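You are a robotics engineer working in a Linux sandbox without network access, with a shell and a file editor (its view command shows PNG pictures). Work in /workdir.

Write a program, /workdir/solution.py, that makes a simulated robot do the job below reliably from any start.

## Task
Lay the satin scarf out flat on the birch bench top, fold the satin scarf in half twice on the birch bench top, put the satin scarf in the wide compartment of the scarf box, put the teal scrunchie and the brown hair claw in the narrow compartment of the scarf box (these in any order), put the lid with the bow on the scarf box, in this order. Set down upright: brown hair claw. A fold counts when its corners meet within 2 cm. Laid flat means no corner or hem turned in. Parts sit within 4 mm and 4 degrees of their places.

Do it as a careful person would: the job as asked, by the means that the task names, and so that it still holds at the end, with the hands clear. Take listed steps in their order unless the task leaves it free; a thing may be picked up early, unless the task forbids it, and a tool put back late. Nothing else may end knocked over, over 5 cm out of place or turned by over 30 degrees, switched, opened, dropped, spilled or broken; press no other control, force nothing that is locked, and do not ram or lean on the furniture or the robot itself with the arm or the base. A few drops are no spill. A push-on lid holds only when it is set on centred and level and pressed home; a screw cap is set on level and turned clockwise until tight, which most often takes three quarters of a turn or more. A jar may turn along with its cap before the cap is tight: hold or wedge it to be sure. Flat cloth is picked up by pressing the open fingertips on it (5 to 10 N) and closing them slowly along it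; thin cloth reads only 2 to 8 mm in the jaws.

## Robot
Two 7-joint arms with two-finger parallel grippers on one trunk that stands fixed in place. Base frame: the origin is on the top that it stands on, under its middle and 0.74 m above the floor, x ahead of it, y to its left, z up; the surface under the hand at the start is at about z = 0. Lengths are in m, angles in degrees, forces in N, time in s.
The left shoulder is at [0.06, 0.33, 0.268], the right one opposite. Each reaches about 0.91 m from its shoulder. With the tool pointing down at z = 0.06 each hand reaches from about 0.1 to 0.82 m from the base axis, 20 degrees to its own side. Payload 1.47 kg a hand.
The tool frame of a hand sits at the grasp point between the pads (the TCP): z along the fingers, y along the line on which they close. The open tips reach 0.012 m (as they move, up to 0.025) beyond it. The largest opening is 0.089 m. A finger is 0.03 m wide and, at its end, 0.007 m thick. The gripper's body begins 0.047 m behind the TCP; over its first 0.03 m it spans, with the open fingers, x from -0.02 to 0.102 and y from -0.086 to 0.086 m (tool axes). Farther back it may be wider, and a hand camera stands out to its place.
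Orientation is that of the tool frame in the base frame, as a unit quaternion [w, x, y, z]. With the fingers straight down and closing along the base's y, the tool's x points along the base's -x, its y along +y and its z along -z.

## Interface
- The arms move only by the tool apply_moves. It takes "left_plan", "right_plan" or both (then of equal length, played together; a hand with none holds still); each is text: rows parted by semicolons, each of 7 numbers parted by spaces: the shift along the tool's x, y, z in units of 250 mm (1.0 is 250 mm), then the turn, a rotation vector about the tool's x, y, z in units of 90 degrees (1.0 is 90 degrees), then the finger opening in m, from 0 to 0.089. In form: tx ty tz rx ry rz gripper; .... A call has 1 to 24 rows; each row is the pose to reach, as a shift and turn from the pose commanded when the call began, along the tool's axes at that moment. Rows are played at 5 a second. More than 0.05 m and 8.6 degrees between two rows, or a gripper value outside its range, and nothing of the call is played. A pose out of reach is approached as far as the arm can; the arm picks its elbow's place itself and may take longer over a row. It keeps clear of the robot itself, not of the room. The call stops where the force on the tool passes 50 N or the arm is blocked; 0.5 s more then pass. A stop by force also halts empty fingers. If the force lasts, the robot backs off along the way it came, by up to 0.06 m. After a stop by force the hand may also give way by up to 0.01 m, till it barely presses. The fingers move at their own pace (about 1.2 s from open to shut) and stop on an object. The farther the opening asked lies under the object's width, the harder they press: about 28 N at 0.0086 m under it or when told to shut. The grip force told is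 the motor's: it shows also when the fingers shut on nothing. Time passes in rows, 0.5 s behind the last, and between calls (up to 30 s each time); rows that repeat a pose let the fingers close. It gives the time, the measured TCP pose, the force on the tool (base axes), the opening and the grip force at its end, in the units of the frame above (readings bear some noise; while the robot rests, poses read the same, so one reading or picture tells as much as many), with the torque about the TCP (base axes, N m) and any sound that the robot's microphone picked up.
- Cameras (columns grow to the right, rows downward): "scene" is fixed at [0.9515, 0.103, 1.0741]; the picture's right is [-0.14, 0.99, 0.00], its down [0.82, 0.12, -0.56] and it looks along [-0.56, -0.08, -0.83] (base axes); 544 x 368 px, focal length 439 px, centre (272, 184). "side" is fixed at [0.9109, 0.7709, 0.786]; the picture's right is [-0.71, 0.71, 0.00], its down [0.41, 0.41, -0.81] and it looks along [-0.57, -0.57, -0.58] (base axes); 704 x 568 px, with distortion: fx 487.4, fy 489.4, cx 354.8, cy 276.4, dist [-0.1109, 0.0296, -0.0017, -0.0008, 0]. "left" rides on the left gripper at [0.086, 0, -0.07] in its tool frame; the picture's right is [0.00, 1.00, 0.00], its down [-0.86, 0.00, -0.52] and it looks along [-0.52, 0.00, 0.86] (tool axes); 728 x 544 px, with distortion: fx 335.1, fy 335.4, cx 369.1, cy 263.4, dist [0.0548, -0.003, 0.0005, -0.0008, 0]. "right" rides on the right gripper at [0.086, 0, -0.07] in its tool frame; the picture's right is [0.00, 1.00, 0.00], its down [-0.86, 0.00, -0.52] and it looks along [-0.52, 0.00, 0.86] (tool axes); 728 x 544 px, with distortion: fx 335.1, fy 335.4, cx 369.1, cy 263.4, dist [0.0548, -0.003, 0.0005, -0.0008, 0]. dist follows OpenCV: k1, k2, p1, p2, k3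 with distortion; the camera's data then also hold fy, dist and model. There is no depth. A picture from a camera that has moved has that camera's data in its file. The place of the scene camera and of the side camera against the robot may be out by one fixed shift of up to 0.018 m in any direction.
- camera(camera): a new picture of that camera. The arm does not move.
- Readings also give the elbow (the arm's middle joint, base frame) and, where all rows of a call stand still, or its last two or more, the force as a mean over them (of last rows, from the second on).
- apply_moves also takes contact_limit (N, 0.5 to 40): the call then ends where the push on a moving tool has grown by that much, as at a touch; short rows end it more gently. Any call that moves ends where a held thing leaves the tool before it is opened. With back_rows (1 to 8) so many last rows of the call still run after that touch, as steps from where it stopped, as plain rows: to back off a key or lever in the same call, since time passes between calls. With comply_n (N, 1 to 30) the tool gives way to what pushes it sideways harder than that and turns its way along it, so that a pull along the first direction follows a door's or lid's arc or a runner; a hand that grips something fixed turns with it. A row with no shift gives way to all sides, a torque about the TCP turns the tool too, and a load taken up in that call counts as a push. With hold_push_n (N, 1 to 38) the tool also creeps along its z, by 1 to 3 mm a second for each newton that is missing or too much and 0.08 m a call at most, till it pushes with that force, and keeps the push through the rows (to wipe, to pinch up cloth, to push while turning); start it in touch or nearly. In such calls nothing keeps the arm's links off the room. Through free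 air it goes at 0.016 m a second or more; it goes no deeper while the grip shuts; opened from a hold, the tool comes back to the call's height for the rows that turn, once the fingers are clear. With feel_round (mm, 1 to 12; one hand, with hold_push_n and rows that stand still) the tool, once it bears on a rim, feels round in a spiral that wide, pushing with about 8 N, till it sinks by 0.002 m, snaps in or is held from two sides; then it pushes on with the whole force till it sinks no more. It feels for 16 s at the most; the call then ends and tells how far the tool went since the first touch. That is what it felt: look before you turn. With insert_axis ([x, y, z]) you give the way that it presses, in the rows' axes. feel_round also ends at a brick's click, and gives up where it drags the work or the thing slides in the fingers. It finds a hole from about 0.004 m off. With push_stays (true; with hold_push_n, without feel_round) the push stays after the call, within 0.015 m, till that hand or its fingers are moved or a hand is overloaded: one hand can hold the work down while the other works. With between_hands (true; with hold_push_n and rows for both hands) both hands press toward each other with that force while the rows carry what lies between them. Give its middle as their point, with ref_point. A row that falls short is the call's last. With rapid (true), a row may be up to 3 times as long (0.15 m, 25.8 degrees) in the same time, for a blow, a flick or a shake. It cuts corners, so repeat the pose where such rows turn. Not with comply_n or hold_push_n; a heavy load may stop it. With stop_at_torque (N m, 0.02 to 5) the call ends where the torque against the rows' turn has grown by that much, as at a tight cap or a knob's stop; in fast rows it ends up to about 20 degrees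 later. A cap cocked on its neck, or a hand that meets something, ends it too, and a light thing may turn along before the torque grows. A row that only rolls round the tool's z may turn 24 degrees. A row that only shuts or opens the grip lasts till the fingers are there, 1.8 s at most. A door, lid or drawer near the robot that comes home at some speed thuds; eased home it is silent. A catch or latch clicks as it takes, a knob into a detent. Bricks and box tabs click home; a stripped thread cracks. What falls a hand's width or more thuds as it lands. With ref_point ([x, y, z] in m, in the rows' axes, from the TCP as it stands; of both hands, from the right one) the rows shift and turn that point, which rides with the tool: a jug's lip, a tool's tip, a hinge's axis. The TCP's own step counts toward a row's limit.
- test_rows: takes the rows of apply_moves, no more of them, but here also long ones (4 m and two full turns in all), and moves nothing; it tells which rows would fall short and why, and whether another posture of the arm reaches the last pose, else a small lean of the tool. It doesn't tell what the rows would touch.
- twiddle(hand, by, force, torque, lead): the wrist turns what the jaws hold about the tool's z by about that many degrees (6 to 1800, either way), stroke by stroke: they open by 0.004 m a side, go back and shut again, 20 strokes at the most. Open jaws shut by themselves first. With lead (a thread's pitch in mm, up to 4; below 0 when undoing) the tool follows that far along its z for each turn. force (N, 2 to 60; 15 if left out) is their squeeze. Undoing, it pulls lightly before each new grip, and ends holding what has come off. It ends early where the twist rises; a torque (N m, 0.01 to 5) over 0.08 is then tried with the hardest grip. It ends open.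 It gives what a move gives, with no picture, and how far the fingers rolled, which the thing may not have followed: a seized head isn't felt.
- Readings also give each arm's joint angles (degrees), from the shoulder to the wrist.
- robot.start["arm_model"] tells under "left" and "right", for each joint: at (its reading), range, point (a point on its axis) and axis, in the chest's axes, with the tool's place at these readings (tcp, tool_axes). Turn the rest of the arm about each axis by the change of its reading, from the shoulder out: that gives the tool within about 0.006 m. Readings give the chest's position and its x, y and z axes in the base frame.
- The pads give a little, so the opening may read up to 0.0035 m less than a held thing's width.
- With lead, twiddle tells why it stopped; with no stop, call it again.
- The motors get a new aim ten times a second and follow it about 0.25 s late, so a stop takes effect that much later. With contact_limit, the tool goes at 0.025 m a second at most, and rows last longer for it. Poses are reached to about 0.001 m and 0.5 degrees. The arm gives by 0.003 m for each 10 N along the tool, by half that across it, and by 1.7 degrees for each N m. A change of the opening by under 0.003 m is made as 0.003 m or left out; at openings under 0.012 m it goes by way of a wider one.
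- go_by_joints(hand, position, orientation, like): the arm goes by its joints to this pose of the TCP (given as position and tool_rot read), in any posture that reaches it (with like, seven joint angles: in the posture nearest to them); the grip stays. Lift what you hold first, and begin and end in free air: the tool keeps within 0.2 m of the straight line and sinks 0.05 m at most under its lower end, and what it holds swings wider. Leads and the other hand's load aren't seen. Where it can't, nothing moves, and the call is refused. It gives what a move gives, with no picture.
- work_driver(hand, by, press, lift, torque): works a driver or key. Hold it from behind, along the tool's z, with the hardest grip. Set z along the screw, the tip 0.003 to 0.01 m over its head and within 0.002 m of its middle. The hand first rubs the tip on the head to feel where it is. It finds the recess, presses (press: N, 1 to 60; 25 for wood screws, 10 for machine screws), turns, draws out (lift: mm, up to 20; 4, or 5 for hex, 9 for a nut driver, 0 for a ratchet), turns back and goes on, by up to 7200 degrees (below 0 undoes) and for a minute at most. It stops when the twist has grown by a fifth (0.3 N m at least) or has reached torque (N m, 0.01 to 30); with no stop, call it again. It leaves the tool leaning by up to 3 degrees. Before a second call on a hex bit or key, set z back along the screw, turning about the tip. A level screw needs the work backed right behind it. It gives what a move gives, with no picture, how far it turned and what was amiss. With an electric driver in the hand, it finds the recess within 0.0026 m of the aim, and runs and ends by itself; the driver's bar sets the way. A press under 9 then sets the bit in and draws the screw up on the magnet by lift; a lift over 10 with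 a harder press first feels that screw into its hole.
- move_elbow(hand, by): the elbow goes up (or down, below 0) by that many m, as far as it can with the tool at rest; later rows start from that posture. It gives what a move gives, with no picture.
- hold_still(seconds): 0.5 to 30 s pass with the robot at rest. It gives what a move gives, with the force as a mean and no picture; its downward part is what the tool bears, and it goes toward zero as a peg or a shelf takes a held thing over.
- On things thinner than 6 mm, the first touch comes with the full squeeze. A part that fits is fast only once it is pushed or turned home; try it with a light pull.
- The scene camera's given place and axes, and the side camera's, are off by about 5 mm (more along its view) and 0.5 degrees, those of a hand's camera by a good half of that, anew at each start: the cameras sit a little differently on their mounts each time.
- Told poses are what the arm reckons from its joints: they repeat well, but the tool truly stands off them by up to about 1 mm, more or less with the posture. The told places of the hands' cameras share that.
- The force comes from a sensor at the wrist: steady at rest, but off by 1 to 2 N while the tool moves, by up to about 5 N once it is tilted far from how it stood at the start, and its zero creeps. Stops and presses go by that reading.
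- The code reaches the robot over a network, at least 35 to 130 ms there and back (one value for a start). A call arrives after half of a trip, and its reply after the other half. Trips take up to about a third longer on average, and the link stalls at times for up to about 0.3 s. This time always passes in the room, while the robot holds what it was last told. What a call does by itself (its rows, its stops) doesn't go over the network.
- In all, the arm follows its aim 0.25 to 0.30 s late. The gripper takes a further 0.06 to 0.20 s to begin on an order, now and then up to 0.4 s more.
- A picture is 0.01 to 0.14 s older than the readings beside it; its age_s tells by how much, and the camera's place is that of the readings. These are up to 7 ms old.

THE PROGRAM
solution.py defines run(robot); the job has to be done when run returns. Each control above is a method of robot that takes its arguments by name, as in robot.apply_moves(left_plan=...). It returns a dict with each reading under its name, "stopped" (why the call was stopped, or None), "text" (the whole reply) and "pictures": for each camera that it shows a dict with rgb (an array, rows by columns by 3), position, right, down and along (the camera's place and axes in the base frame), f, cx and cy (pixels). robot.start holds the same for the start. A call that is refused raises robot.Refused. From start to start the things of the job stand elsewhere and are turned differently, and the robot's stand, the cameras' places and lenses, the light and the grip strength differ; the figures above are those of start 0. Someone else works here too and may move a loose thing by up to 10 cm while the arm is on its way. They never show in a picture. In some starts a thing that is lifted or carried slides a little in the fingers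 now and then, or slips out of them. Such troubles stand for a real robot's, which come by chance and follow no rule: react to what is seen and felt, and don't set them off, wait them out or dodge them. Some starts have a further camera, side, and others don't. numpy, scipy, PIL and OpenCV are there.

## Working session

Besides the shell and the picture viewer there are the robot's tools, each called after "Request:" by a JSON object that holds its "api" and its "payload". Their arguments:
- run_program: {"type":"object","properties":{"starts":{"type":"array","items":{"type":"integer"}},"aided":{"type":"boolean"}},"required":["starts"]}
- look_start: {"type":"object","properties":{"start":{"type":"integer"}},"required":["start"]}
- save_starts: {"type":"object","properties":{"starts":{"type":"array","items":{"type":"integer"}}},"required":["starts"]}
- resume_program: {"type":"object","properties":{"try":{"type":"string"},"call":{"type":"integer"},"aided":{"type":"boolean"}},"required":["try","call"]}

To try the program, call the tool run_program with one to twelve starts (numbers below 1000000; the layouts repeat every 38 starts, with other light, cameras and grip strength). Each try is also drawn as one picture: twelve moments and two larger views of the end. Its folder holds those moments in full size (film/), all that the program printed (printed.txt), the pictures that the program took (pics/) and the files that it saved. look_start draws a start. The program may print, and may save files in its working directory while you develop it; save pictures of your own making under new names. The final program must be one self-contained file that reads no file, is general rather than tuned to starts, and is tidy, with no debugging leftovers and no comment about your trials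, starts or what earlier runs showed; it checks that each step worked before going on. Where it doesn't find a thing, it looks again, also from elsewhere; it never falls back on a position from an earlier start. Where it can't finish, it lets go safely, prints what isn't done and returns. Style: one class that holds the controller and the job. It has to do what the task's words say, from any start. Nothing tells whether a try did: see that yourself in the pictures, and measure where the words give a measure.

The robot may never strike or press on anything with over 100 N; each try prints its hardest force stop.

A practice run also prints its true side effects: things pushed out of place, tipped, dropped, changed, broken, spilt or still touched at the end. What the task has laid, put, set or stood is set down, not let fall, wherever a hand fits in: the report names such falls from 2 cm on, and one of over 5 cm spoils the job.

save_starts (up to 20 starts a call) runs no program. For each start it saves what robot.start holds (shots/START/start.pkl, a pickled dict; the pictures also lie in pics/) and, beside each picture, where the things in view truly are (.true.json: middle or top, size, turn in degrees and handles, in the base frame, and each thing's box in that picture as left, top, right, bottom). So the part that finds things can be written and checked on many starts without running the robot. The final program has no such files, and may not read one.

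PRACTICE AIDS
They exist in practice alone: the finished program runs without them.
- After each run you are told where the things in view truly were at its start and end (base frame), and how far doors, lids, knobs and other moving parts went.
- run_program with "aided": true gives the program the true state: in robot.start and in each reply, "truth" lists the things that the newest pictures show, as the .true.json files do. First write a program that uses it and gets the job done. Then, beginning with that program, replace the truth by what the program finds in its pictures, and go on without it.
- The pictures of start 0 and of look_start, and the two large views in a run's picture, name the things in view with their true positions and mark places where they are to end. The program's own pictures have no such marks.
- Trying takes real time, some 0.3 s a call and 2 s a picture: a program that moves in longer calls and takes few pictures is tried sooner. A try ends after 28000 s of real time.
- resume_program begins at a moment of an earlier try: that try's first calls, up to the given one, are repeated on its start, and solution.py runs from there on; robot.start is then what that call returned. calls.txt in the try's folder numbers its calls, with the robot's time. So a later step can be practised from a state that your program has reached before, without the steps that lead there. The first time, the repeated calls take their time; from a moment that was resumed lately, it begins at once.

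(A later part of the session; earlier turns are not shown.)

Request:
{"api": "run_program", "payload": {"starts": [760,764,767,768,771,773,777,781,784,787,791,794], "aided": true}}

```text
start 760: the program ran to its end; ended at 366 s after 231 calls; force stops 0; side effects: none; picture: runs/032_start760/film.png
truly, at the start (base frame, m): satin scarf middle [0.338, -0.007, 0.018], its own corners [[0.383, -0.082, 0.0], [0.427, 0.051, 0.0], [0.265, 0.127, 0.003], [0.215, -0.097, 0.0]], 30% lying open; birch bench top top [0.238, -0.03, 0.0], turned 90.0 degrees; wide compartment of the scarf box top [0.529, 0.207, 0.004], turned -81.0 degrees; teal scrunchie middle [0.19, 0.232, 0.014], its own corners [[0.167, 0.249, 0.015], [0.176, 0.206, 0.013], [0.216, 0.223, 0.013], [0.19, 0.261, 0.014]], 72% lying open; narrow compartment of the scarf box top [0.387, 0.185, 0.004], turned -81.0 degrees; brown hair claw middle [0.227, 0.157, 0.019], turned -56.0 degrees; scarf box middle [0.493, 0.201, 0.021], turned -81.0 degrees; scarf box lid middle [0.484, -0.344, 0.021], turned 102.0 degrees; small dish middle [0.208, 0.194, 0.005], turned -64.0 degrees
truly, at the end (base frame, m): satin scarf middle [0.529, 0.204, 0.007], its own corners [[0.634, 0.139, 0.006], [0.615, 0.14, 0.019], [0.627, 0.139, 0.012], [0.629, 0.133, 0.008]], 26% lying open; birch bench top top [0.238, -0.03, 0.0], turned 90.0 degrees; wide compartment of the scarf box top [0.524, 0.212, 0.004], turned -81.0 degrees; teal scrunchie middle [0.376, 0.235, 0.013], its own corners [[0.35, 0.247, 0.015], [0.368, 0.207, 0.013], [0.404, 0.232, 0.013], [0.37, 0.263, 0.014]], 73% lying open; narrow compartment of the scarf box top [0.383, 0.191, 0.004], turned -81.0 degrees; brown hair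 claw middle [0.391, 0.146, 0.019], turned 9.0 degrees; scarf box middle [0.488, 0.207, 0.021], turned -81.0 degrees; scarf box lid middle [0.489, 0.207, 0.049], turned 99.0 degrees; red scrunchie middle [0.24, -0.464, 0.014], its own corners [[0.263, -0.48, 0.014], [0.26, -0.444, 0.013], [0.216, -0.446, 0.013], [0.217, -0.48, 0.014]], 71% lying open; pink hair claw middle [0.24, -0.546, 0.019], turned 90.0 degrees; order tray middle [0.195, -0.505, 0.006], turned 90.0 degrees; ribbon reel middle [0.15, -0.464, 0.015], turned 90.0 degrees; hair pin tin middle [0.15, -0.546, 0.014], turned 90.0 degrees; small dish middle [0.217, 0.167, 0.005], turned -62.0 degrees
truly, parts that move: teal postal box right front ear turns from 90 (shut) to 0 (open) degrees: -0 at the start, -0 to -0 on the way, -0 at the end; teal postal box right side turns from 90 (shut) to 0 (open) degrees: 0 at the start, 0 to 0 on the way, 0 at the end; teal postal box right back ear turns from 90 (shut) to 0 (open) degrees: 0 at the start, 0 to 0 on the way, 0 at the end
Done: the folded scarf, the scrunchie and the hair claw are in the box, and the lid is on.

start 764: the program ran to its end; ended at 420 s after 267 calls; force stops 1, the hardest at 50 N; side effects: none; picture: runs/032_start764/film.png
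truly, at the start (base frame, m): satin scarf middle [0.415, 0.036, 0.018], its own corners [[0.475, -0.038, 0.0], [0.49, 0.098, 0.0], [0.354, 0.153, 0.001], [0.258, -0.088, 0.0]], 41% lying open; birch bench top top [0.238, -0.03, 0.0], turned 90.0 degrees; wide compartment of the scarf box top [0.441, 0.25, 0.004], turned 81.0 degrees; teal scrunchie middle [0.235, 0.194, 0.014], its own corners [[0.258, 0.178, 0.015], [0.248, 0.221, 0.013], [0.208, 0.202, 0.013], [0.236, 0.165, 0.014]], 71% lying open; narrow compartment of the scarf box top [0.583, 0.228, 0.004], turned 81.0 degrees; brown hair claw middle [0.196, 0.268, 0.019], turned 126.0 degrees; scarf box middle [0.478, 0.244, 0.021], turned 81.0 degrees; scarf box lid middle [0.477, -0.319, 0.021], turned -159.0 degrees; small dish middle [0.215, 0.231, 0.005], turned 118.0 degrees
truly, at the end (base frame, m): satin scarf middle [0.428, 0.222, 0.009], its own corners [[0.503, 0.132, 0.03], [0.501, 0.143, 0.013], [0.502, 0.139, 0.013], [0.498, 0.133, 0.031]], 24% lying open; birch bench top top [0.238, -0.03, 0.0], turned 90.0 degrees; wide compartment of the scarf box top [0.435, 0.248, 0.004], turned 81.0 degrees; teal scrunchie middle [0.57, 0.182, 0.013], its own corners [[0.598, 0.176, 0.015], [0.571, 0.211, 0.013], [0.542, 0.179, 0.013], [0.582, 0.156, 0.014]], 70% lying open; narrow compartment of the scarf box top [0.577, 0.227, 0.004], turned 81.0 degrees; brown hair claw middle [0.584, 0.272, 0.019], turned 171.0 degrees; scarf box middle [0.471, 0.243, 0.021], turned 81.0 degrees; scarf box lid middle [0.471, 0.243, 0.049], turned -98.0 degrees; red scrunchie middle [0.24, -0.464, 0.014], its own corners [[0.263, -0.48, 0.014], [0.26, -0.444, 0.013], [0.216, -0.447, 0.013], [0.217, -0.48, 0.014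]], 71% lying open; pink hair claw middle [0.24, -0.546, 0.019], turned 90.0 degrees; order tray middle [0.195, -0.505, 0.006], turned 90.0 degrees; ribbon reel middle [0.15, -0.464, 0.015], turned 90.0 degrees; hair pin tin middle [0.15, -0.546, 0.014], turned 90.0 degrees; small dish middle [0.215, 0.231, 0.005], turned 118.0 degrees
Done: the folded scarf, the scrunchie and the hair claw are in the box, and the lid is on.

start 767: the program ran to its end; ended at 486 s after 277 calls; force stops 0; side effects: scarf is still touched; picture: runs/032_start767/film.png
truly, at the start (base frame, m): satin scarf middle [0.374, 0.011, 0.019], its own corners [[0.419, -0.051, 0.0], [0.482, 0.057, 0.0], [0.306, 0.171, 0.004], [0.247, -0.104, 0.0]], 39% lying open; birch bench top top [0.238, -0.03, 0.0], turned 90.0 degrees; wide compartment of the scarf box top [0.52, 0.219, 0.004], turned -75.0 degrees; teal scrunchie middle [0.242, 0.217, 0.014], its own corners [[0.262, 0.197, 0.015], [0.258, 0.241, 0.013], [0.216, 0.229, 0.013], [0.237, 0.188, 0.014]], 69% lying open; narrow compartment of the scarf box top [0.381, 0.183, 0.004], turned -75.0 degrees; brown hair claw middle [0.214, 0.296, 0.019], turned 117.0 degrees; scarf box middle [0.484, 0.209, 0.021], turned -75.0 degrees; scarf box lid middle [0.46, -0.309, 0.021], turned -12.0 degrees; small dish middle [0.228, 0.257, 0.005], turned 109.0 degrees
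truly, at the end (base frame, m): satin scarf middle [0.506, -0.102, 0.006], its own corners [[0.584, -0.022, 0.003], [0.595, -0.028, 0.004], [0.591, -0.022, 0.001], [0.595, -0.026, 0.001]], 23% lying open; birch bench top top [0.238, -0.03, 0.0], turned 90.0 degrees; wide compartment of the scarf box top [0.52, 0.219, 0.004], turned -75.0 degrees; teal scrunchie middle [0.242, 0.217, 0.014], its own corners [[0.262, 0.197, 0.015], [0.258, 0.241, 0.013], [0.216, 0.229, 0.013], [0.237, 0.188, 0.014]], 69% lying open; narrow compartment of the scarf box top [0.381, 0.183, 0.004], turned -75.0 degrees; brown hair claw middle [0.214, 0.296, 0.019], turned 117.0 degrees; scarf box middle [0.484, 0.209, 0.021], turned -75.0 degrees; scarf box lid middle [0.48, -0.519, 0.021], turned -90.0 degrees; red scrunchie middle [0.24, -0.464, 0.014], its own corners [[0.263, -0.48, 0.014], [0.26, -0.444, 0.013], [0.216, -0.447, 0.013], [0.217, -0.48, 0.014]], 71% lying open; small dish middle [0.228, 0.257, 0.005], turned 109.0 degrees; order tray middle [0.195, -0.505, 0.006], turned 90.0 degrees; pink hair claw middle [0.24, -0.546, 0.019], turned 90.0 degrees

start 768: the program ran to its end; ended at 454 s after 255 calls; force stops 0; side effects: none; picture: runs/032_start768/film.png
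truly, at the start (base frame, m): satin scarf middle [0.361, -0.009, 0.022], its own corners [[0.384, -0.059, 0.0], [0.404, 0.077, 0.026], [0.331, 0.115, 0.005], [0.223, -0.087, 0.0]], 27% lying open; birch bench top top [0.238, -0.03, 0.0], turned 90.0 degrees; wide compartment of the scarf box top [0.504, 0.163, 0.004], turned -124.0 degrees; teal scrunchie middle [0.221, 0.267, 0.014], its own corners [[0.231, 0.24, 0.015], [0.247, 0.281, 0.013], [0.204, 0.289, 0.013], [0.205, 0.242, 0.014]], 71% lying open; narrow compartment of the scarf box top [0.385, 0.243, 0.004], turned -124.0 degrees; brown hair claw middle [0.231, 0.35, 0.019], turned 91.0 degrees; scarf box middle [0.473, 0.184, 0.021], turned -124.0 degrees; scarf box lid middle [0.461, -0.295, 0.021], turned -4.0 degrees; small dish middle [0.226, 0.308, 0.005], turned 83.0 degrees
truly, at the end (base frame, m): satin scarf middle [0.484, 0.15, 0.008], its own corners [[0.509, 0.033, 0.007], [0.509, 0.033, 0.009], [0.516, 0.032, 0.009], [0.525, 0.049, 0.01]], 26% lying open; birch bench top top [0.238, -0.03, 0.0], turned 90.0 degrees; wide compartment of the scarf box top [0.499, 0.164, 0.004], turned -124.0 degrees; teal scrunchie middle [0.408, 0.285, 0.013], its own corners [[0.414, 0.257, 0.015], [0.435, 0.295, 0.013], [0.394, 0.309, 0.013], [0.389, 0.263, 0.014]], 71% lying open; narrow compartment of the scarf box top [0.38, 0.244, 0.004], turned -124.0 degrees; brown hair claw middle [0.355, 0.204, 0.019], turned 146.0 degrees; scarf box middle [0.468, 0.185, 0.021], turned -124.0 degrees; scarf box lid middle [0.47, 0.184, 0.049], turned -124.0 degrees; red scrunchie middle [0.24, -0.464, 0.014], its own corners [[0.263, -0.48, 0.014], [0.26, -0.444, 0.013], [0.216, -0.446, 0.013], [0.217,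 -0.48, 0.014]], 71% lying open; pink hair claw middle [0.24, -0.546, 0.019], turned 90.0 degrees; order tray middle [0.195, -0.505, 0.006], turned 90.0 degrees; ribbon reel middle [0.15, -0.464, 0.015], turned 90.0 degrees; small dish middle [0.226, 0.308, 0.005], turned 83.0 degrees; hair pin tin middle [0.15, -0.546, 0.014], turned 90.0 degrees
truly, parts that move: teal postal box right back ear turns from 90 (shut) to 0 (open) degrees: 0 at the start, 0 to 0 on the way, 0 at the end; teal postal box right front ear turns from 90 (shut) to 0 (open) degrees: -0 at the start, -0 to -0 on the way, -0 at the end; teal postal box right side turns from 90 (shut) to 0 (open) degrees: 0 at the start, 0 to 0 on the way, 0 at the end; left window handle turns from 0 (shut) to 90 (open) degrees: 0 at the start, 0 to 0 on the way, 0 at the end
Done: the folded scarf, the scrunchie and the hair claw are in the box, and the lid is on.

start 771: the program ran to its end; ended at 406 s after 247 calls; force stops 1, the hardest at 57 N; side effects: none; picture: runs/032_start771/film.png
truly, at the start (base frame, m): satin scarf middle [0.315, -0.034, 0.018], its own corners [[0.351, -0.116, 0.0], [0.41, 0.004, 0.0], [0.243, 0.04, 0.0], [0.183, -0.134, 0.0]], 32% lying open; birch bench top top [0.238, -0.03, 0.0], turned 90.0 degrees; wide compartment of the scarf box top [0.533, 0.393, 0.004], turned 6.0 degrees; teal scrunchie middle [0.275, 0.151, 0.014], its own corners [[0.287, 0.125, 0.015], [0.299, 0.167, 0.013], [0.256, 0.171, 0.013], [0.261, 0.125, 0.014]], 71% lying open; narrow compartment of the scarf box top [0.548, 0.25, 0.004], turned 6.0 degrees; brown hair claw middle [0.278, 0.235, 0.019], turned 96.0 degrees; scarf box middle [0.537, 0.356, 0.021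], turned 6.0 degrees; scarf box lid middle [0.49, -0.434, 0.021], turned -12.0 degrees; small dish middle [0.276, 0.193, 0.005], turned 88.0 degrees
truly, at the end (base frame, m): satin scarf middle [0.527, 0.385, 0.007], its own corners [[0.613, 0.308, 0.005], [0.611, 0.31, 0.004], [0.619, 0.312, 0.007], [0.619, 0.306, 0.006]], 26% lying open; birch bench top top [0.238, -0.03, 0.0], turned 90.0 degrees; wide compartment of the scarf box top [0.53, 0.396, 0.004], turned 6.0 degrees; teal scrunchie middle [0.5, 0.247, 0.013], its own corners [[0.528, 0.247, 0.015], [0.495, 0.276, 0.013], [0.474, 0.238, 0.013], [0.518, 0.224, 0.014]], 69% lying open; narrow compartment of the scarf box top [0.545, 0.253, 0.004], turned 6.0 degrees; brown hair claw middle [0.591, 0.258, 0.019], turned 96.0 degrees; scarf box middle [0.534, 0.359, 0.021], turned 6.0 degrees; scarf box lid middle [0.535, 0.359, 0.049], turned 6.0 degrees; red scrunchie middle [0.24, -0.464, 0.014], its own corners [[0.263, -0.48, 0.014], [0.26, -0.444, 0.013], [0.216, -0.446, 0.013], [0.217, -0.48, 0.014]], 71% lying open; pink hair claw middle [0.24, -0.546, 0.019], turned 90.0 degrees; order tray middle [0.195, -0.505, 0.006], turned 90.0 degrees; ribbon reel middle [0.15, -0.464, 0.015], turned 90.0 degrees; hair pin tin middle [0.15, -0.546, 0.014], turned 90.0 degrees; small dish middle [0.276, 0.193, 0.005], turned 88.0 degrees
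truly, parts that move: teal postal box right front ear turns from 90 (shut) to 0 (open) degrees: -0 at the start, -0 to -0 on the way, -0 at the end; teal postal box right side turns from 90 (shut) to 0 (open) degrees: 0 at the start, 0 to 0 on the way, 0 at the end; teal postal box right back ear turns from 90 (shut) to 0 (open) degrees: 0 at the start, 0 to 0 on the way, 0 at the end; teal postal box right lid wing turns from 90 (shut) to 0 (open) degrees: 0 at the start, 0 to 0 on the way, 0 at the end
Done: the folded scarf, the scrunchie and the hair claw are in the box, and the lid is on.

start 773: the program ran to its end; ended at 504 s after 303 calls; force stops 0; side effects: none; picture: runs/032_start773/film.png
truly, at the start (base frame, m): satin scarf middle [0.353, 0.024, 0.02], its own corners [[0.378, -0.062, 0.002], [0.437, 0.066, 0.001], [0.263, 0.099, 0.0], [0.222, -0.054, 0.004]], 31% lying open; wide compartment of the scarf box top [0.53, 0.27, 0.004], turned -179.0 degrees; teal scrunchie middle [0.248, 0.234, 0.014], its own corners [[0.219, 0.232, 0.015], [0.254, 0.205, 0.013], [0.274, 0.244, 0.013], [0.229, 0.256, 0.014]], 71% lying open; narrow compartment of the scarf box top [0.527, 0.413, 0.004], turned -179.0 degrees; brown hair claw middle [0.325, 0.2, 0.019], turned -15.0 degrees; scarf box middle [0.529, 0.307, 0.021], turned -179.0 degrees; scarf box lid middle [0.482, -0.307, 0.021], turned 27.0 degrees; small dish middle [0.286, 0.217, 0.005], turned -23.0 degrees
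truly, at the end (base frame, m): satin scarf middle [0.533, 0.281, 0.009], its own corners [[0.618, 0.343, 0.016], [0.617, 0.362, 0.013], [0.616, 0.362, 0.007], [0.611, 0.363, 0.004]], 25% lying open; birch bench top top [0.238, -0.03, 0.0], turned 90.0 degrees; wide compartment of the scarf box top [0.526, 0.275, 0.004], turned -179.0 degrees; teal scrunchie middle [0.572, 0.42, 0.013], its own corners [[0.557, 0.444, 0.015], [0.551, 0.401, 0.013], [0.594, 0.403, 0.013], [0.582, 0.448, 0.014]], 73% lying open; narrow compartment of the scarf box top [0.524, 0.419, 0.004], turned -179.0 degrees; brown hair claw middle [0.48, 0.419, 0.019], turned -89.0 degrees; scarf box middle [0.525, 0.312, 0.021], turned -179.0 degrees; scarf box lid middle [0.526, 0.311, 0.049], turned 1.0 degrees; red scrunchie middle [0.24, -0.464, 0.014], its own corners [[0.263, -0.48, 0.014], [0.26, -0.444, 0.013], [0.216, -0.447, 0.013], [0.217, -0.48, 0.014]], 71% lying open; pink hair claw middle [0.24, -0.546, 0.019], turned 90.0 degrees; order tray middle [0.195, -0.505, 0.006], turned 90.0 degrees; ribbon reel middle [0.15, -0.464, 0.015], turned 90.0 degrees; hair pin tin middle [0.15, -0.546, 0.014], turned 90.0 degrees; small dish middle [0.286, 0.217, 0.005], turned -23.0 degrees
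Done: the folded scarf, the scrunchie and the hair claw are in the box, and the lid is on.

start 777: the program ran to its end; ended at 441 s after 249 calls; force stops 0; side effects: scarf on the floor; picture: runs/032_start777/film.png
truly, at the start (base frame, m): satin scarf middle [0.429, 0.013, 0.019], its own corners [[0.416, -0.089, 0.0], [0.51, 0.018, 0.0], [0.379, 0.121, 0.0], [0.283, 0.004, 0.002]], 33% lying open; birch bench top top [0.288, 0.164, 0.0], turned 45.0 degrees; wide compartment of the scarf box top [0.669, 0.169, 0.004], turned -47.0 degrees; teal scrunchie middle [0.459, 0.338, 0.014], its own corners [[0.454, 0.366, 0.015], [0.431, 0.329, 0.013], [0.472, 0.313, 0.013], [0.479, 0.359, 0.014]], 72% lying open; narrow compartment of the scarf box top [0.563, 0.072, 0.004], turned -47.0 degrees; brown hair claw middle [0.433, 0.258, 0.019], turned -99.0 degrees; scarf box middle [0.642, 0.144, 0.021], turned -47.0 degrees; scarf box lid middle [0.262, -0.201, 0.021], turned 52.0 degrees; small dish middle [0.446, 0.298, 0.005], turned -107.0 degrees
truly, at the end (base frame, m): satin scarf middle [0.51, -0.323, -0.733], its own corners [[0.484, -0.356, -0.74], [0.445, -0.244, -0.74], [0.472, -0.217, -0.739], [0.456, -0.42, -0.736]], 38% lying open; birch bench top top [0.288, 0.164, 0.0], turned 45.0 degrees; wide compartment of the scarf box top [0.646, 0.186, 0.004], turned -35.0 degrees; teal scrunchie middle [0.459, 0.338, 0.014], its own corners [[0.454, 0.366, 0.015], [0.431, 0.329, 0.013], [0.472, 0.313, 0.013], [0.479, 0.359, 0.014]], 72% lying open; narrow compartment of the scarf box top [0.564, 0.068, 0.004], turned -35.0 degrees; brown hair claw middle [0.433, 0.258, 0.019], turned -99.0 degrees; scarf box middle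 [0.624, 0.155, 0.021], turned -35.0 degrees; scarf box lid middle [0.422, 0.559, 0.021], turned 90.0 degrees; red scrunchie middle [-0.017, -0.144, 0.014], its own corners [[-0.013, -0.172, 0.014], [0.011, -0.144, 0.013], [-0.022, -0.115, 0.013], [-0.045, -0.14, 0.014]], 71% lying open; pink hair claw middle [-0.075, -0.202, 0.019], turned 45.0 degrees; order tray middle [-0.078, -0.141, 0.006], turned 45.0 degrees; ribbon reel middle [-0.081, -0.081, 0.015], turned 45.0 degrees; hair pin tin middle [-0.139, -0.139, 0.014], turned 45.0 degrees
truly, parts that move: right window handle turns from 0 (shut) to 90 (open) degrees: 0 at the start, 0 to 0 on the way, 0 at the end

start 781: the program ran to its end; ended at 447 s after 259 calls; force stops 2, the hardest at 59 N; side effects: scarf is still touched; picture: runs/032_start781/film.png
truly, at the start (base frame, m): satin scarf middle [0.448, 0.045, 0.018], its own corners [[0.423, -0.044, 0.0], [0.549, 0.004, 0.0], [0.408, 0.153, 0.0], [0.317, 0.027, 0.003]], 31% lying open; birch bench top top [0.288, 0.164, 0.0], turned 45.0 degrees; wide compartment of the scarf box top [0.646, 0.245, 0.004], turned 49.0 degrees; teal scrunchie middle [0.459, 0.38, 0.014], its own corners [[0.438, 0.361, 0.015], [0.482, 0.361, 0.013], [0.473, 0.404, 0.013], [0.43, 0.385, 0.014]], 71% lying open; narrow compartment of the scarf box top [0.754, 0.15, 0.004], turned 49.0 degrees; brown hair claw middle [0.54, 0.402, 0.019], turned 23.0 degrees; scarf box middle [0.674, 0.22, 0.021], turned 49.0 degrees; scarf box lid middle [0.231, -0.158, 0.021], turned 137.0 degrees; small dish middle [0.499, 0.391, 0.005], turned 15.0 degrees; right window handle middle [0.182, 0.717, 0.607], turned to 0.0 degrees (shut 0.0,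 open 90.0)
truly, at the end (base frame, m): satin scarf middle [0.329, 0.076, 0.003], its own corners [[0.218, -0.092, 0.017], [0.332, -0.108, 0.0], [0.503, 0.193, 0.001], [0.487, 0.121, 0.0]], 53% lying open; birch bench top top [0.288, 0.164, 0.0], turned 45.0 degrees; wide compartment of the scarf box top [0.646, 0.245, 0.004], turned 49.0 degrees; teal scrunchie middle [0.459, 0.38, 0.014], its own corners [[0.438, 0.361, 0.015], [0.482, 0.361, 0.013], [0.473, 0.404, 0.013], [0.43, 0.385, 0.014]], 71% lying open; narrow compartment of the scarf box top [0.754, 0.15, 0.004], turned 49.0 degrees; brown hair claw middle [0.54, 0.402, 0.019], turned 23.0 degrees; scarf box middle [0.674, 0.22, 0.021], turned 49.0 degrees; scarf box lid middle [0.738, 0.518, 0.021], turned -135.0 degrees; small dish middle [0.499, 0.391, 0.005], turned 15.0 degrees; red scrunchie middle [-0.017, -0.144, 0.014], its own corners [[-0.013, -0.172, 0.014], [0.011, -0.144, 0.013], [-0.022, -0.115, 0.013], [-0.045, -0.14, 0.014]], 71% lying open; ribbon reel middle [-0.081, -0.081, 0.015], turned 45.0 degrees; order tray middle [-0.078, -0.141, 0.006], turned 45.0 degrees; pink hair claw middle [-0.075, -0.202, 0.019], turned 45.0 degrees; hair pin tin middle [-0.139, -0.139, 0.014], turned 45.0 degrees
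truly, parts that move: right window handle turns from 0 (shut) to 90 (open) degrees: 0 at the start, 0 to 0 on the way, 0 at the end

start 784: the program ran to its end; ended at 518 s after 291 calls; force stops 6, the hardest at 57 N; side effects: scarf is still touched; picture: runs/032_start784/film.png
truly, at the start (base frame, m): satin scarf middle [0.264, 0.105, 0.019], its own corners [[0.277, 0.03, 0.0], [0.371, 0.112, 0.0], [0.22, 0.18, 0.0], [0.085, 0.043, 0.0]], 36% lying open; birch bench top top [0.217, 0.235, 0.0], turned 45.0 degrees; wide compartment of the scarf box top [0.613, 0.327, 0.004], turned 40.0 degrees; teal scrunchie middle [0.388, 0.446, 0.014], its own corners [[0.37, 0.424, 0.015], [0.414, 0.432, 0.013], [0.398, 0.473, 0.013], [0.359, 0.447, 0.014]], 70% lying open; narrow compartment of the scarf box top [0.706, 0.218, 0.004], turned 40.0 degrees; brown hair claw middle [0.464, 0.482, 0.019], turned 33.0 degrees; scarf box middle [0.637, 0.299, 0.021], turned 40.0 degrees; scarf box lid middle [0.18, -0.121, 0.021], turned -39.0 degrees; small dish middle [0.426, 0.464, 0.005], turned 25.0 degrees
truly, at the end (base frame, m): satin scarf middle [0.34, 0.089, 0.012], its own corners [[0.322, -0.147, 0.0], [0.1, 0.116, 0.003], [0.338, 0.264, 0.043], [0.54, 0.061, 0.028]], 88% lying open; birch bench top top [0.217, 0.235, 0.0], turned 45.0 degrees; wide compartment of the scarf box top [0.613, 0.327, 0.004], turned 40.0 degrees; teal scrunchie middle [0.388, 0.446, 0.014], its own corners [[0.37, 0.424, 0.015], [0.414, 0.432, 0.013], [0.398, 0.473, 0.013], [0.359, 0.447, 0.014]], 70% lying open; narrow compartment of the scarf box top [0.706, 0.218, 0.004], turned 40.0 degrees; brown hair claw middle [0.464, 0.482, 0.019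], turned 33.0 degrees; scarf box middle [0.637, 0.299, 0.021], turned 40.0 degrees; scarf box lid middle [0.7, 0.602, 0.021], turned -90.0 degrees; small dish middle [0.426, 0.464, 0.005], turned 25.0 degrees

start 787: the program ran to its end; ended at 514 s after 298 calls; force stops 0; side effects: scarf is still touched; picture: runs/032_start787/film.png
truly, at the start (base frame, m): satin scarf middle [0.367, -0.106, 0.017], its own corners [[0.437, -0.137, 0.0], [0.477, -0.033, 0.0], [0.238, -0.069, 0.0], [0.257, -0.214, 0.0]], 40% lying open; birch bench top top [0.238, -0.03, 0.0], turned 90.0 degrees; wide compartment of the scarf box top [0.435, 0.28, 0.004], turned 98.0 degrees; teal scrunchie middle [0.198, 0.23, 0.014], its own corners [[0.201, 0.202, 0.015], [0.226, 0.238, 0.013], [0.186, 0.255, 0.013], [0.177, 0.21, 0.014]], 72% lying open; narrow compartment of the scarf box top [0.577, 0.299, 0.004], turned 98.0 degrees; brown hair claw middle [0.226, 0.309, 0.019], turned 78.0 degrees; scarf box middle [0.472, 0.285, 0.021], turned 98.0 degrees; scarf box lid middle [0.476, -0.423, 0.021], turned -16.0 degrees; small dish middle [0.212, 0.27, 0.005], turned 70.0 degrees
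truly, at the end (base frame, m): satin scarf middle [0.424, -0.057, 0.008], its own corners [[0.537, -0.114, 0.0], [0.33, -0.142, 0.001], [0.306, -0.111, 0.015], [0.548, 0.089, 0.006]], 38% lying open; birch bench top top [0.238, -0.03, 0.0], turned 90.0 degrees; wide compartment of the scarf box top [0.435, 0.28, 0.004], turned 98.0 degrees; teal scrunchie middle [0.198, 0.23, 0.014], its own corners [[0.201, 0.202, 0.015], [0.226, 0.238, 0.013], [0.186, 0.255, 0.013], [0.177, 0.21, 0.014]], 72% lying open; narrow compartment of the scarf box top [0.577, 0.299, 0.004], turned 98.0 degrees; brown hair claw middle [0.226, 0.309, 0.019], turned 78.0 degrees; scarf box middle [0.472, 0.285, 0.021], turned 98.0 degrees; scarf box lid middle [0.48, -0.46, 0.021], turned 0.0 degrees; red scrunchie middle [0.24, -0.464, 0.014], its own corners [[0.263, -0.48, 0.014], [0.26, -0.444, 0.013], [0.216, -0.446, 0.013], [0.217, -0.48, 0.014]], 71% lying open; pink hair claw middle [0.24, -0.546, 0.019], turned 90.0 degrees; order tray middle [0.195, -0.505, 0.006], turned 90.0 degrees; ribbon reel middle [0.15, -0.464, 0.015], turned 90.0 degrees; hair pin tin middle [0.15, -0.546, 0.014], turned 90.0 degrees; small dish middle [0.212, 0.27, 0.005], turned 70.0 degrees

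start 791: the program ran to its end; ended at 538 s after 323 calls; force stops 0; side effects: none; picture: runs/032_start791/film.png
truly, at the start (base frame, m): satin scarf middle [0.322, -0.057, 0.02], its own corners [[0.372, -0.105, 0.0], [0.407, 0.028, 0.003], [0.204, 0.066, 0.006], [0.202, -0.202, 0.0]], 38% lying open; birch bench top top [0.238, -0.03, 0.0], turned 90.0 degrees; wide compartment of the scarf box top [0.505, 0.239, 0.004], turned -7.0 degrees; teal scrunchie middle [0.234, 0.263, 0.014], its own corners [[0.249, 0.239, 0.015], [0.256, 0.282, 0.013], [0.213, 0.281, 0.013], [0.224, 0.236, 0.014]], 73% lying open; narrow compartment of the scarf box top [0.488, 0.096, 0.004], turned -7.0 degrees; brown hair claw middle [0.227, 0.347, 0.019], turned 103.0 degrees; scarf box middle [0.501, 0.202, 0.021], turned -7.0 degrees; scarf box lid middle [0.502, -0.301, 0.021], turned 11.0 degrees; small dish middle [0.231, 0.305, 0.005], turned 95.0 degrees
truly, at the end (base frame, m): satin scarf middle [0.491, 0.229, 0.007], its own corners [[0.56, 0.13, 0.007], [0.57, 0.148, 0.013], [0.575, 0.154, 0.016], [0.56, 0.127, 0.004]], 27% lying open; birch bench top top [0.238, -0.03, 0.0], turned 90.0 degrees; wide compartment of the scarf box top [0.501, 0.236, 0.004], turned -7.0 degrees; teal scrunchie middle [0.44, 0.099, 0.013], its own corners [[0.467, 0.096, 0.015], [0.438, 0.128, 0.013], [0.412, 0.093, 0.013], [0.454, 0.073, 0.014]], 73% lying open; narrow compartment of the scarf box top [0.484, 0.094, 0.004], turned -7.0 degrees; brown hair claw middle [0.529, 0.092, 0.019], turned 83.0 degrees; scarf box middle [0.497, 0.2, 0.021], turned -7.0 degrees; scarf box lid middle [0.497, 0.2, 0.049], turned 173.0 degrees; red scrunchie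 middle [0.24, -0.464, 0.014], its own corners [[0.263, -0.48, 0.014], [0.26, -0.444, 0.013], [0.216, -0.446, 0.013], [0.217, -0.48, 0.014]], 71% lying open; pink hair claw middle [0.24, -0.546, 0.019], turned 90.0 degrees; order tray middle [0.195, -0.505, 0.006], turned 90.0 degrees; ribbon reel middle [0.15, -0.464, 0.015], turned 90.0 degrees; hair pin tin middle [0.15, -0.546, 0.014], turned 90.0 degrees; small dish middle [0.231, 0.305, 0.005], turned 95.0 degrees
Done: the folded scarf, the scrunchie and the hair claw are in the box, and the lid is on.

start 794: the program ran to its end; ended at 482 s after 245 calls; force stops 0; side effects: scarf is still touched; picture: runs/032_start794/film.png
truly, at the start (base frame, m): satin scarf middle [0.347, 0.041, 0.019], its own corners [[0.324, -0.03, 0.0], [0.447, 0.032, 0.0], [0.399, 0.156, 0.002], [0.225, 0.018, 0.0]], 26% lying open; birch bench top top [0.288, 0.164, 0.0], turned 45.0 degrees; wide compartment of the scarf box top [0.623, 0.186, 0.004], turned -32.0 degrees; teal scrunchie middle [0.49, 0.356, 0.014], its own corners [[0.5, 0.382, 0.015], [0.461, 0.361, 0.013], [0.489, 0.328, 0.013], [0.518, 0.364, 0.014]], 73% lying open; narrow compartment of the scarf box top [0.547, 0.064, 0.004], turned -32.0 degrees; brown hair claw middle [0.428, 0.298, 0.019], turned -129.0 degrees; scarf box middle [0.603, 0.155, 0.021], turned -32.0 degrees; scarf box lid middle [0.271, -0.192, 0.021], turned 52.0 degrees; small dish middle [0.459, 0.327, 0.005], turned -137.0 degrees
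truly, at the end (base frame, m): satin scarf middle [0.324, -0.093, 0.011], its own corners [[0.236, -0.062, 0.0], [0.389, -0.303, 0.005], [0.431, 0.036, 0.003], [0.27, 0.032, 0.0]], 43% lying open; birch bench top top [0.288, 0.164, 0.0], turned 45.0 degrees; wide compartment of the scarf box top [0.623, 0.186, 0.004], turned -32.0 degrees; teal scrunchie middle [0.49, 0.356, 0.014], its own corners [[0.5, 0.382, 0.015], [0.461, 0.361, 0.013], [0.489, 0.328, 0.013], [0.518, 0.364, 0.014]], 73% lying open; narrow compartment of the scarf box top [0.547, 0.064, 0.004], turned -32.0 degrees; brown hair claw middle [0.428, 0.298, 0.019], turned -129.0 degrees; scarf box middle [0.603, 0.155, 0.021], turned -32.0 degrees; scarf box lid middle [0.42, 0.56, 0.021], turned 90.0 degrees; small dish middle [0.459, 0.327, 0.005], turned -137.0 degrees; red scrunchie middle [-0.017, -0.144, 0.014], its own corners [[-0.013, -0.172, 0.014], [0.011, -0.144, 0.013], [-0.022, -0.115, 0.013], [-0.045, -0.14, 0.014]], 71% lying open; ribbon reel middle [-0.081, -0.081, 0.015], turned 45.0 degrees; order tray middle [-0.078, -0.141, 0.006], turned 45.0 degrees; pink hair claw middle [-0.075, -0.202, 0.019], turned 45.0 degrees
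```

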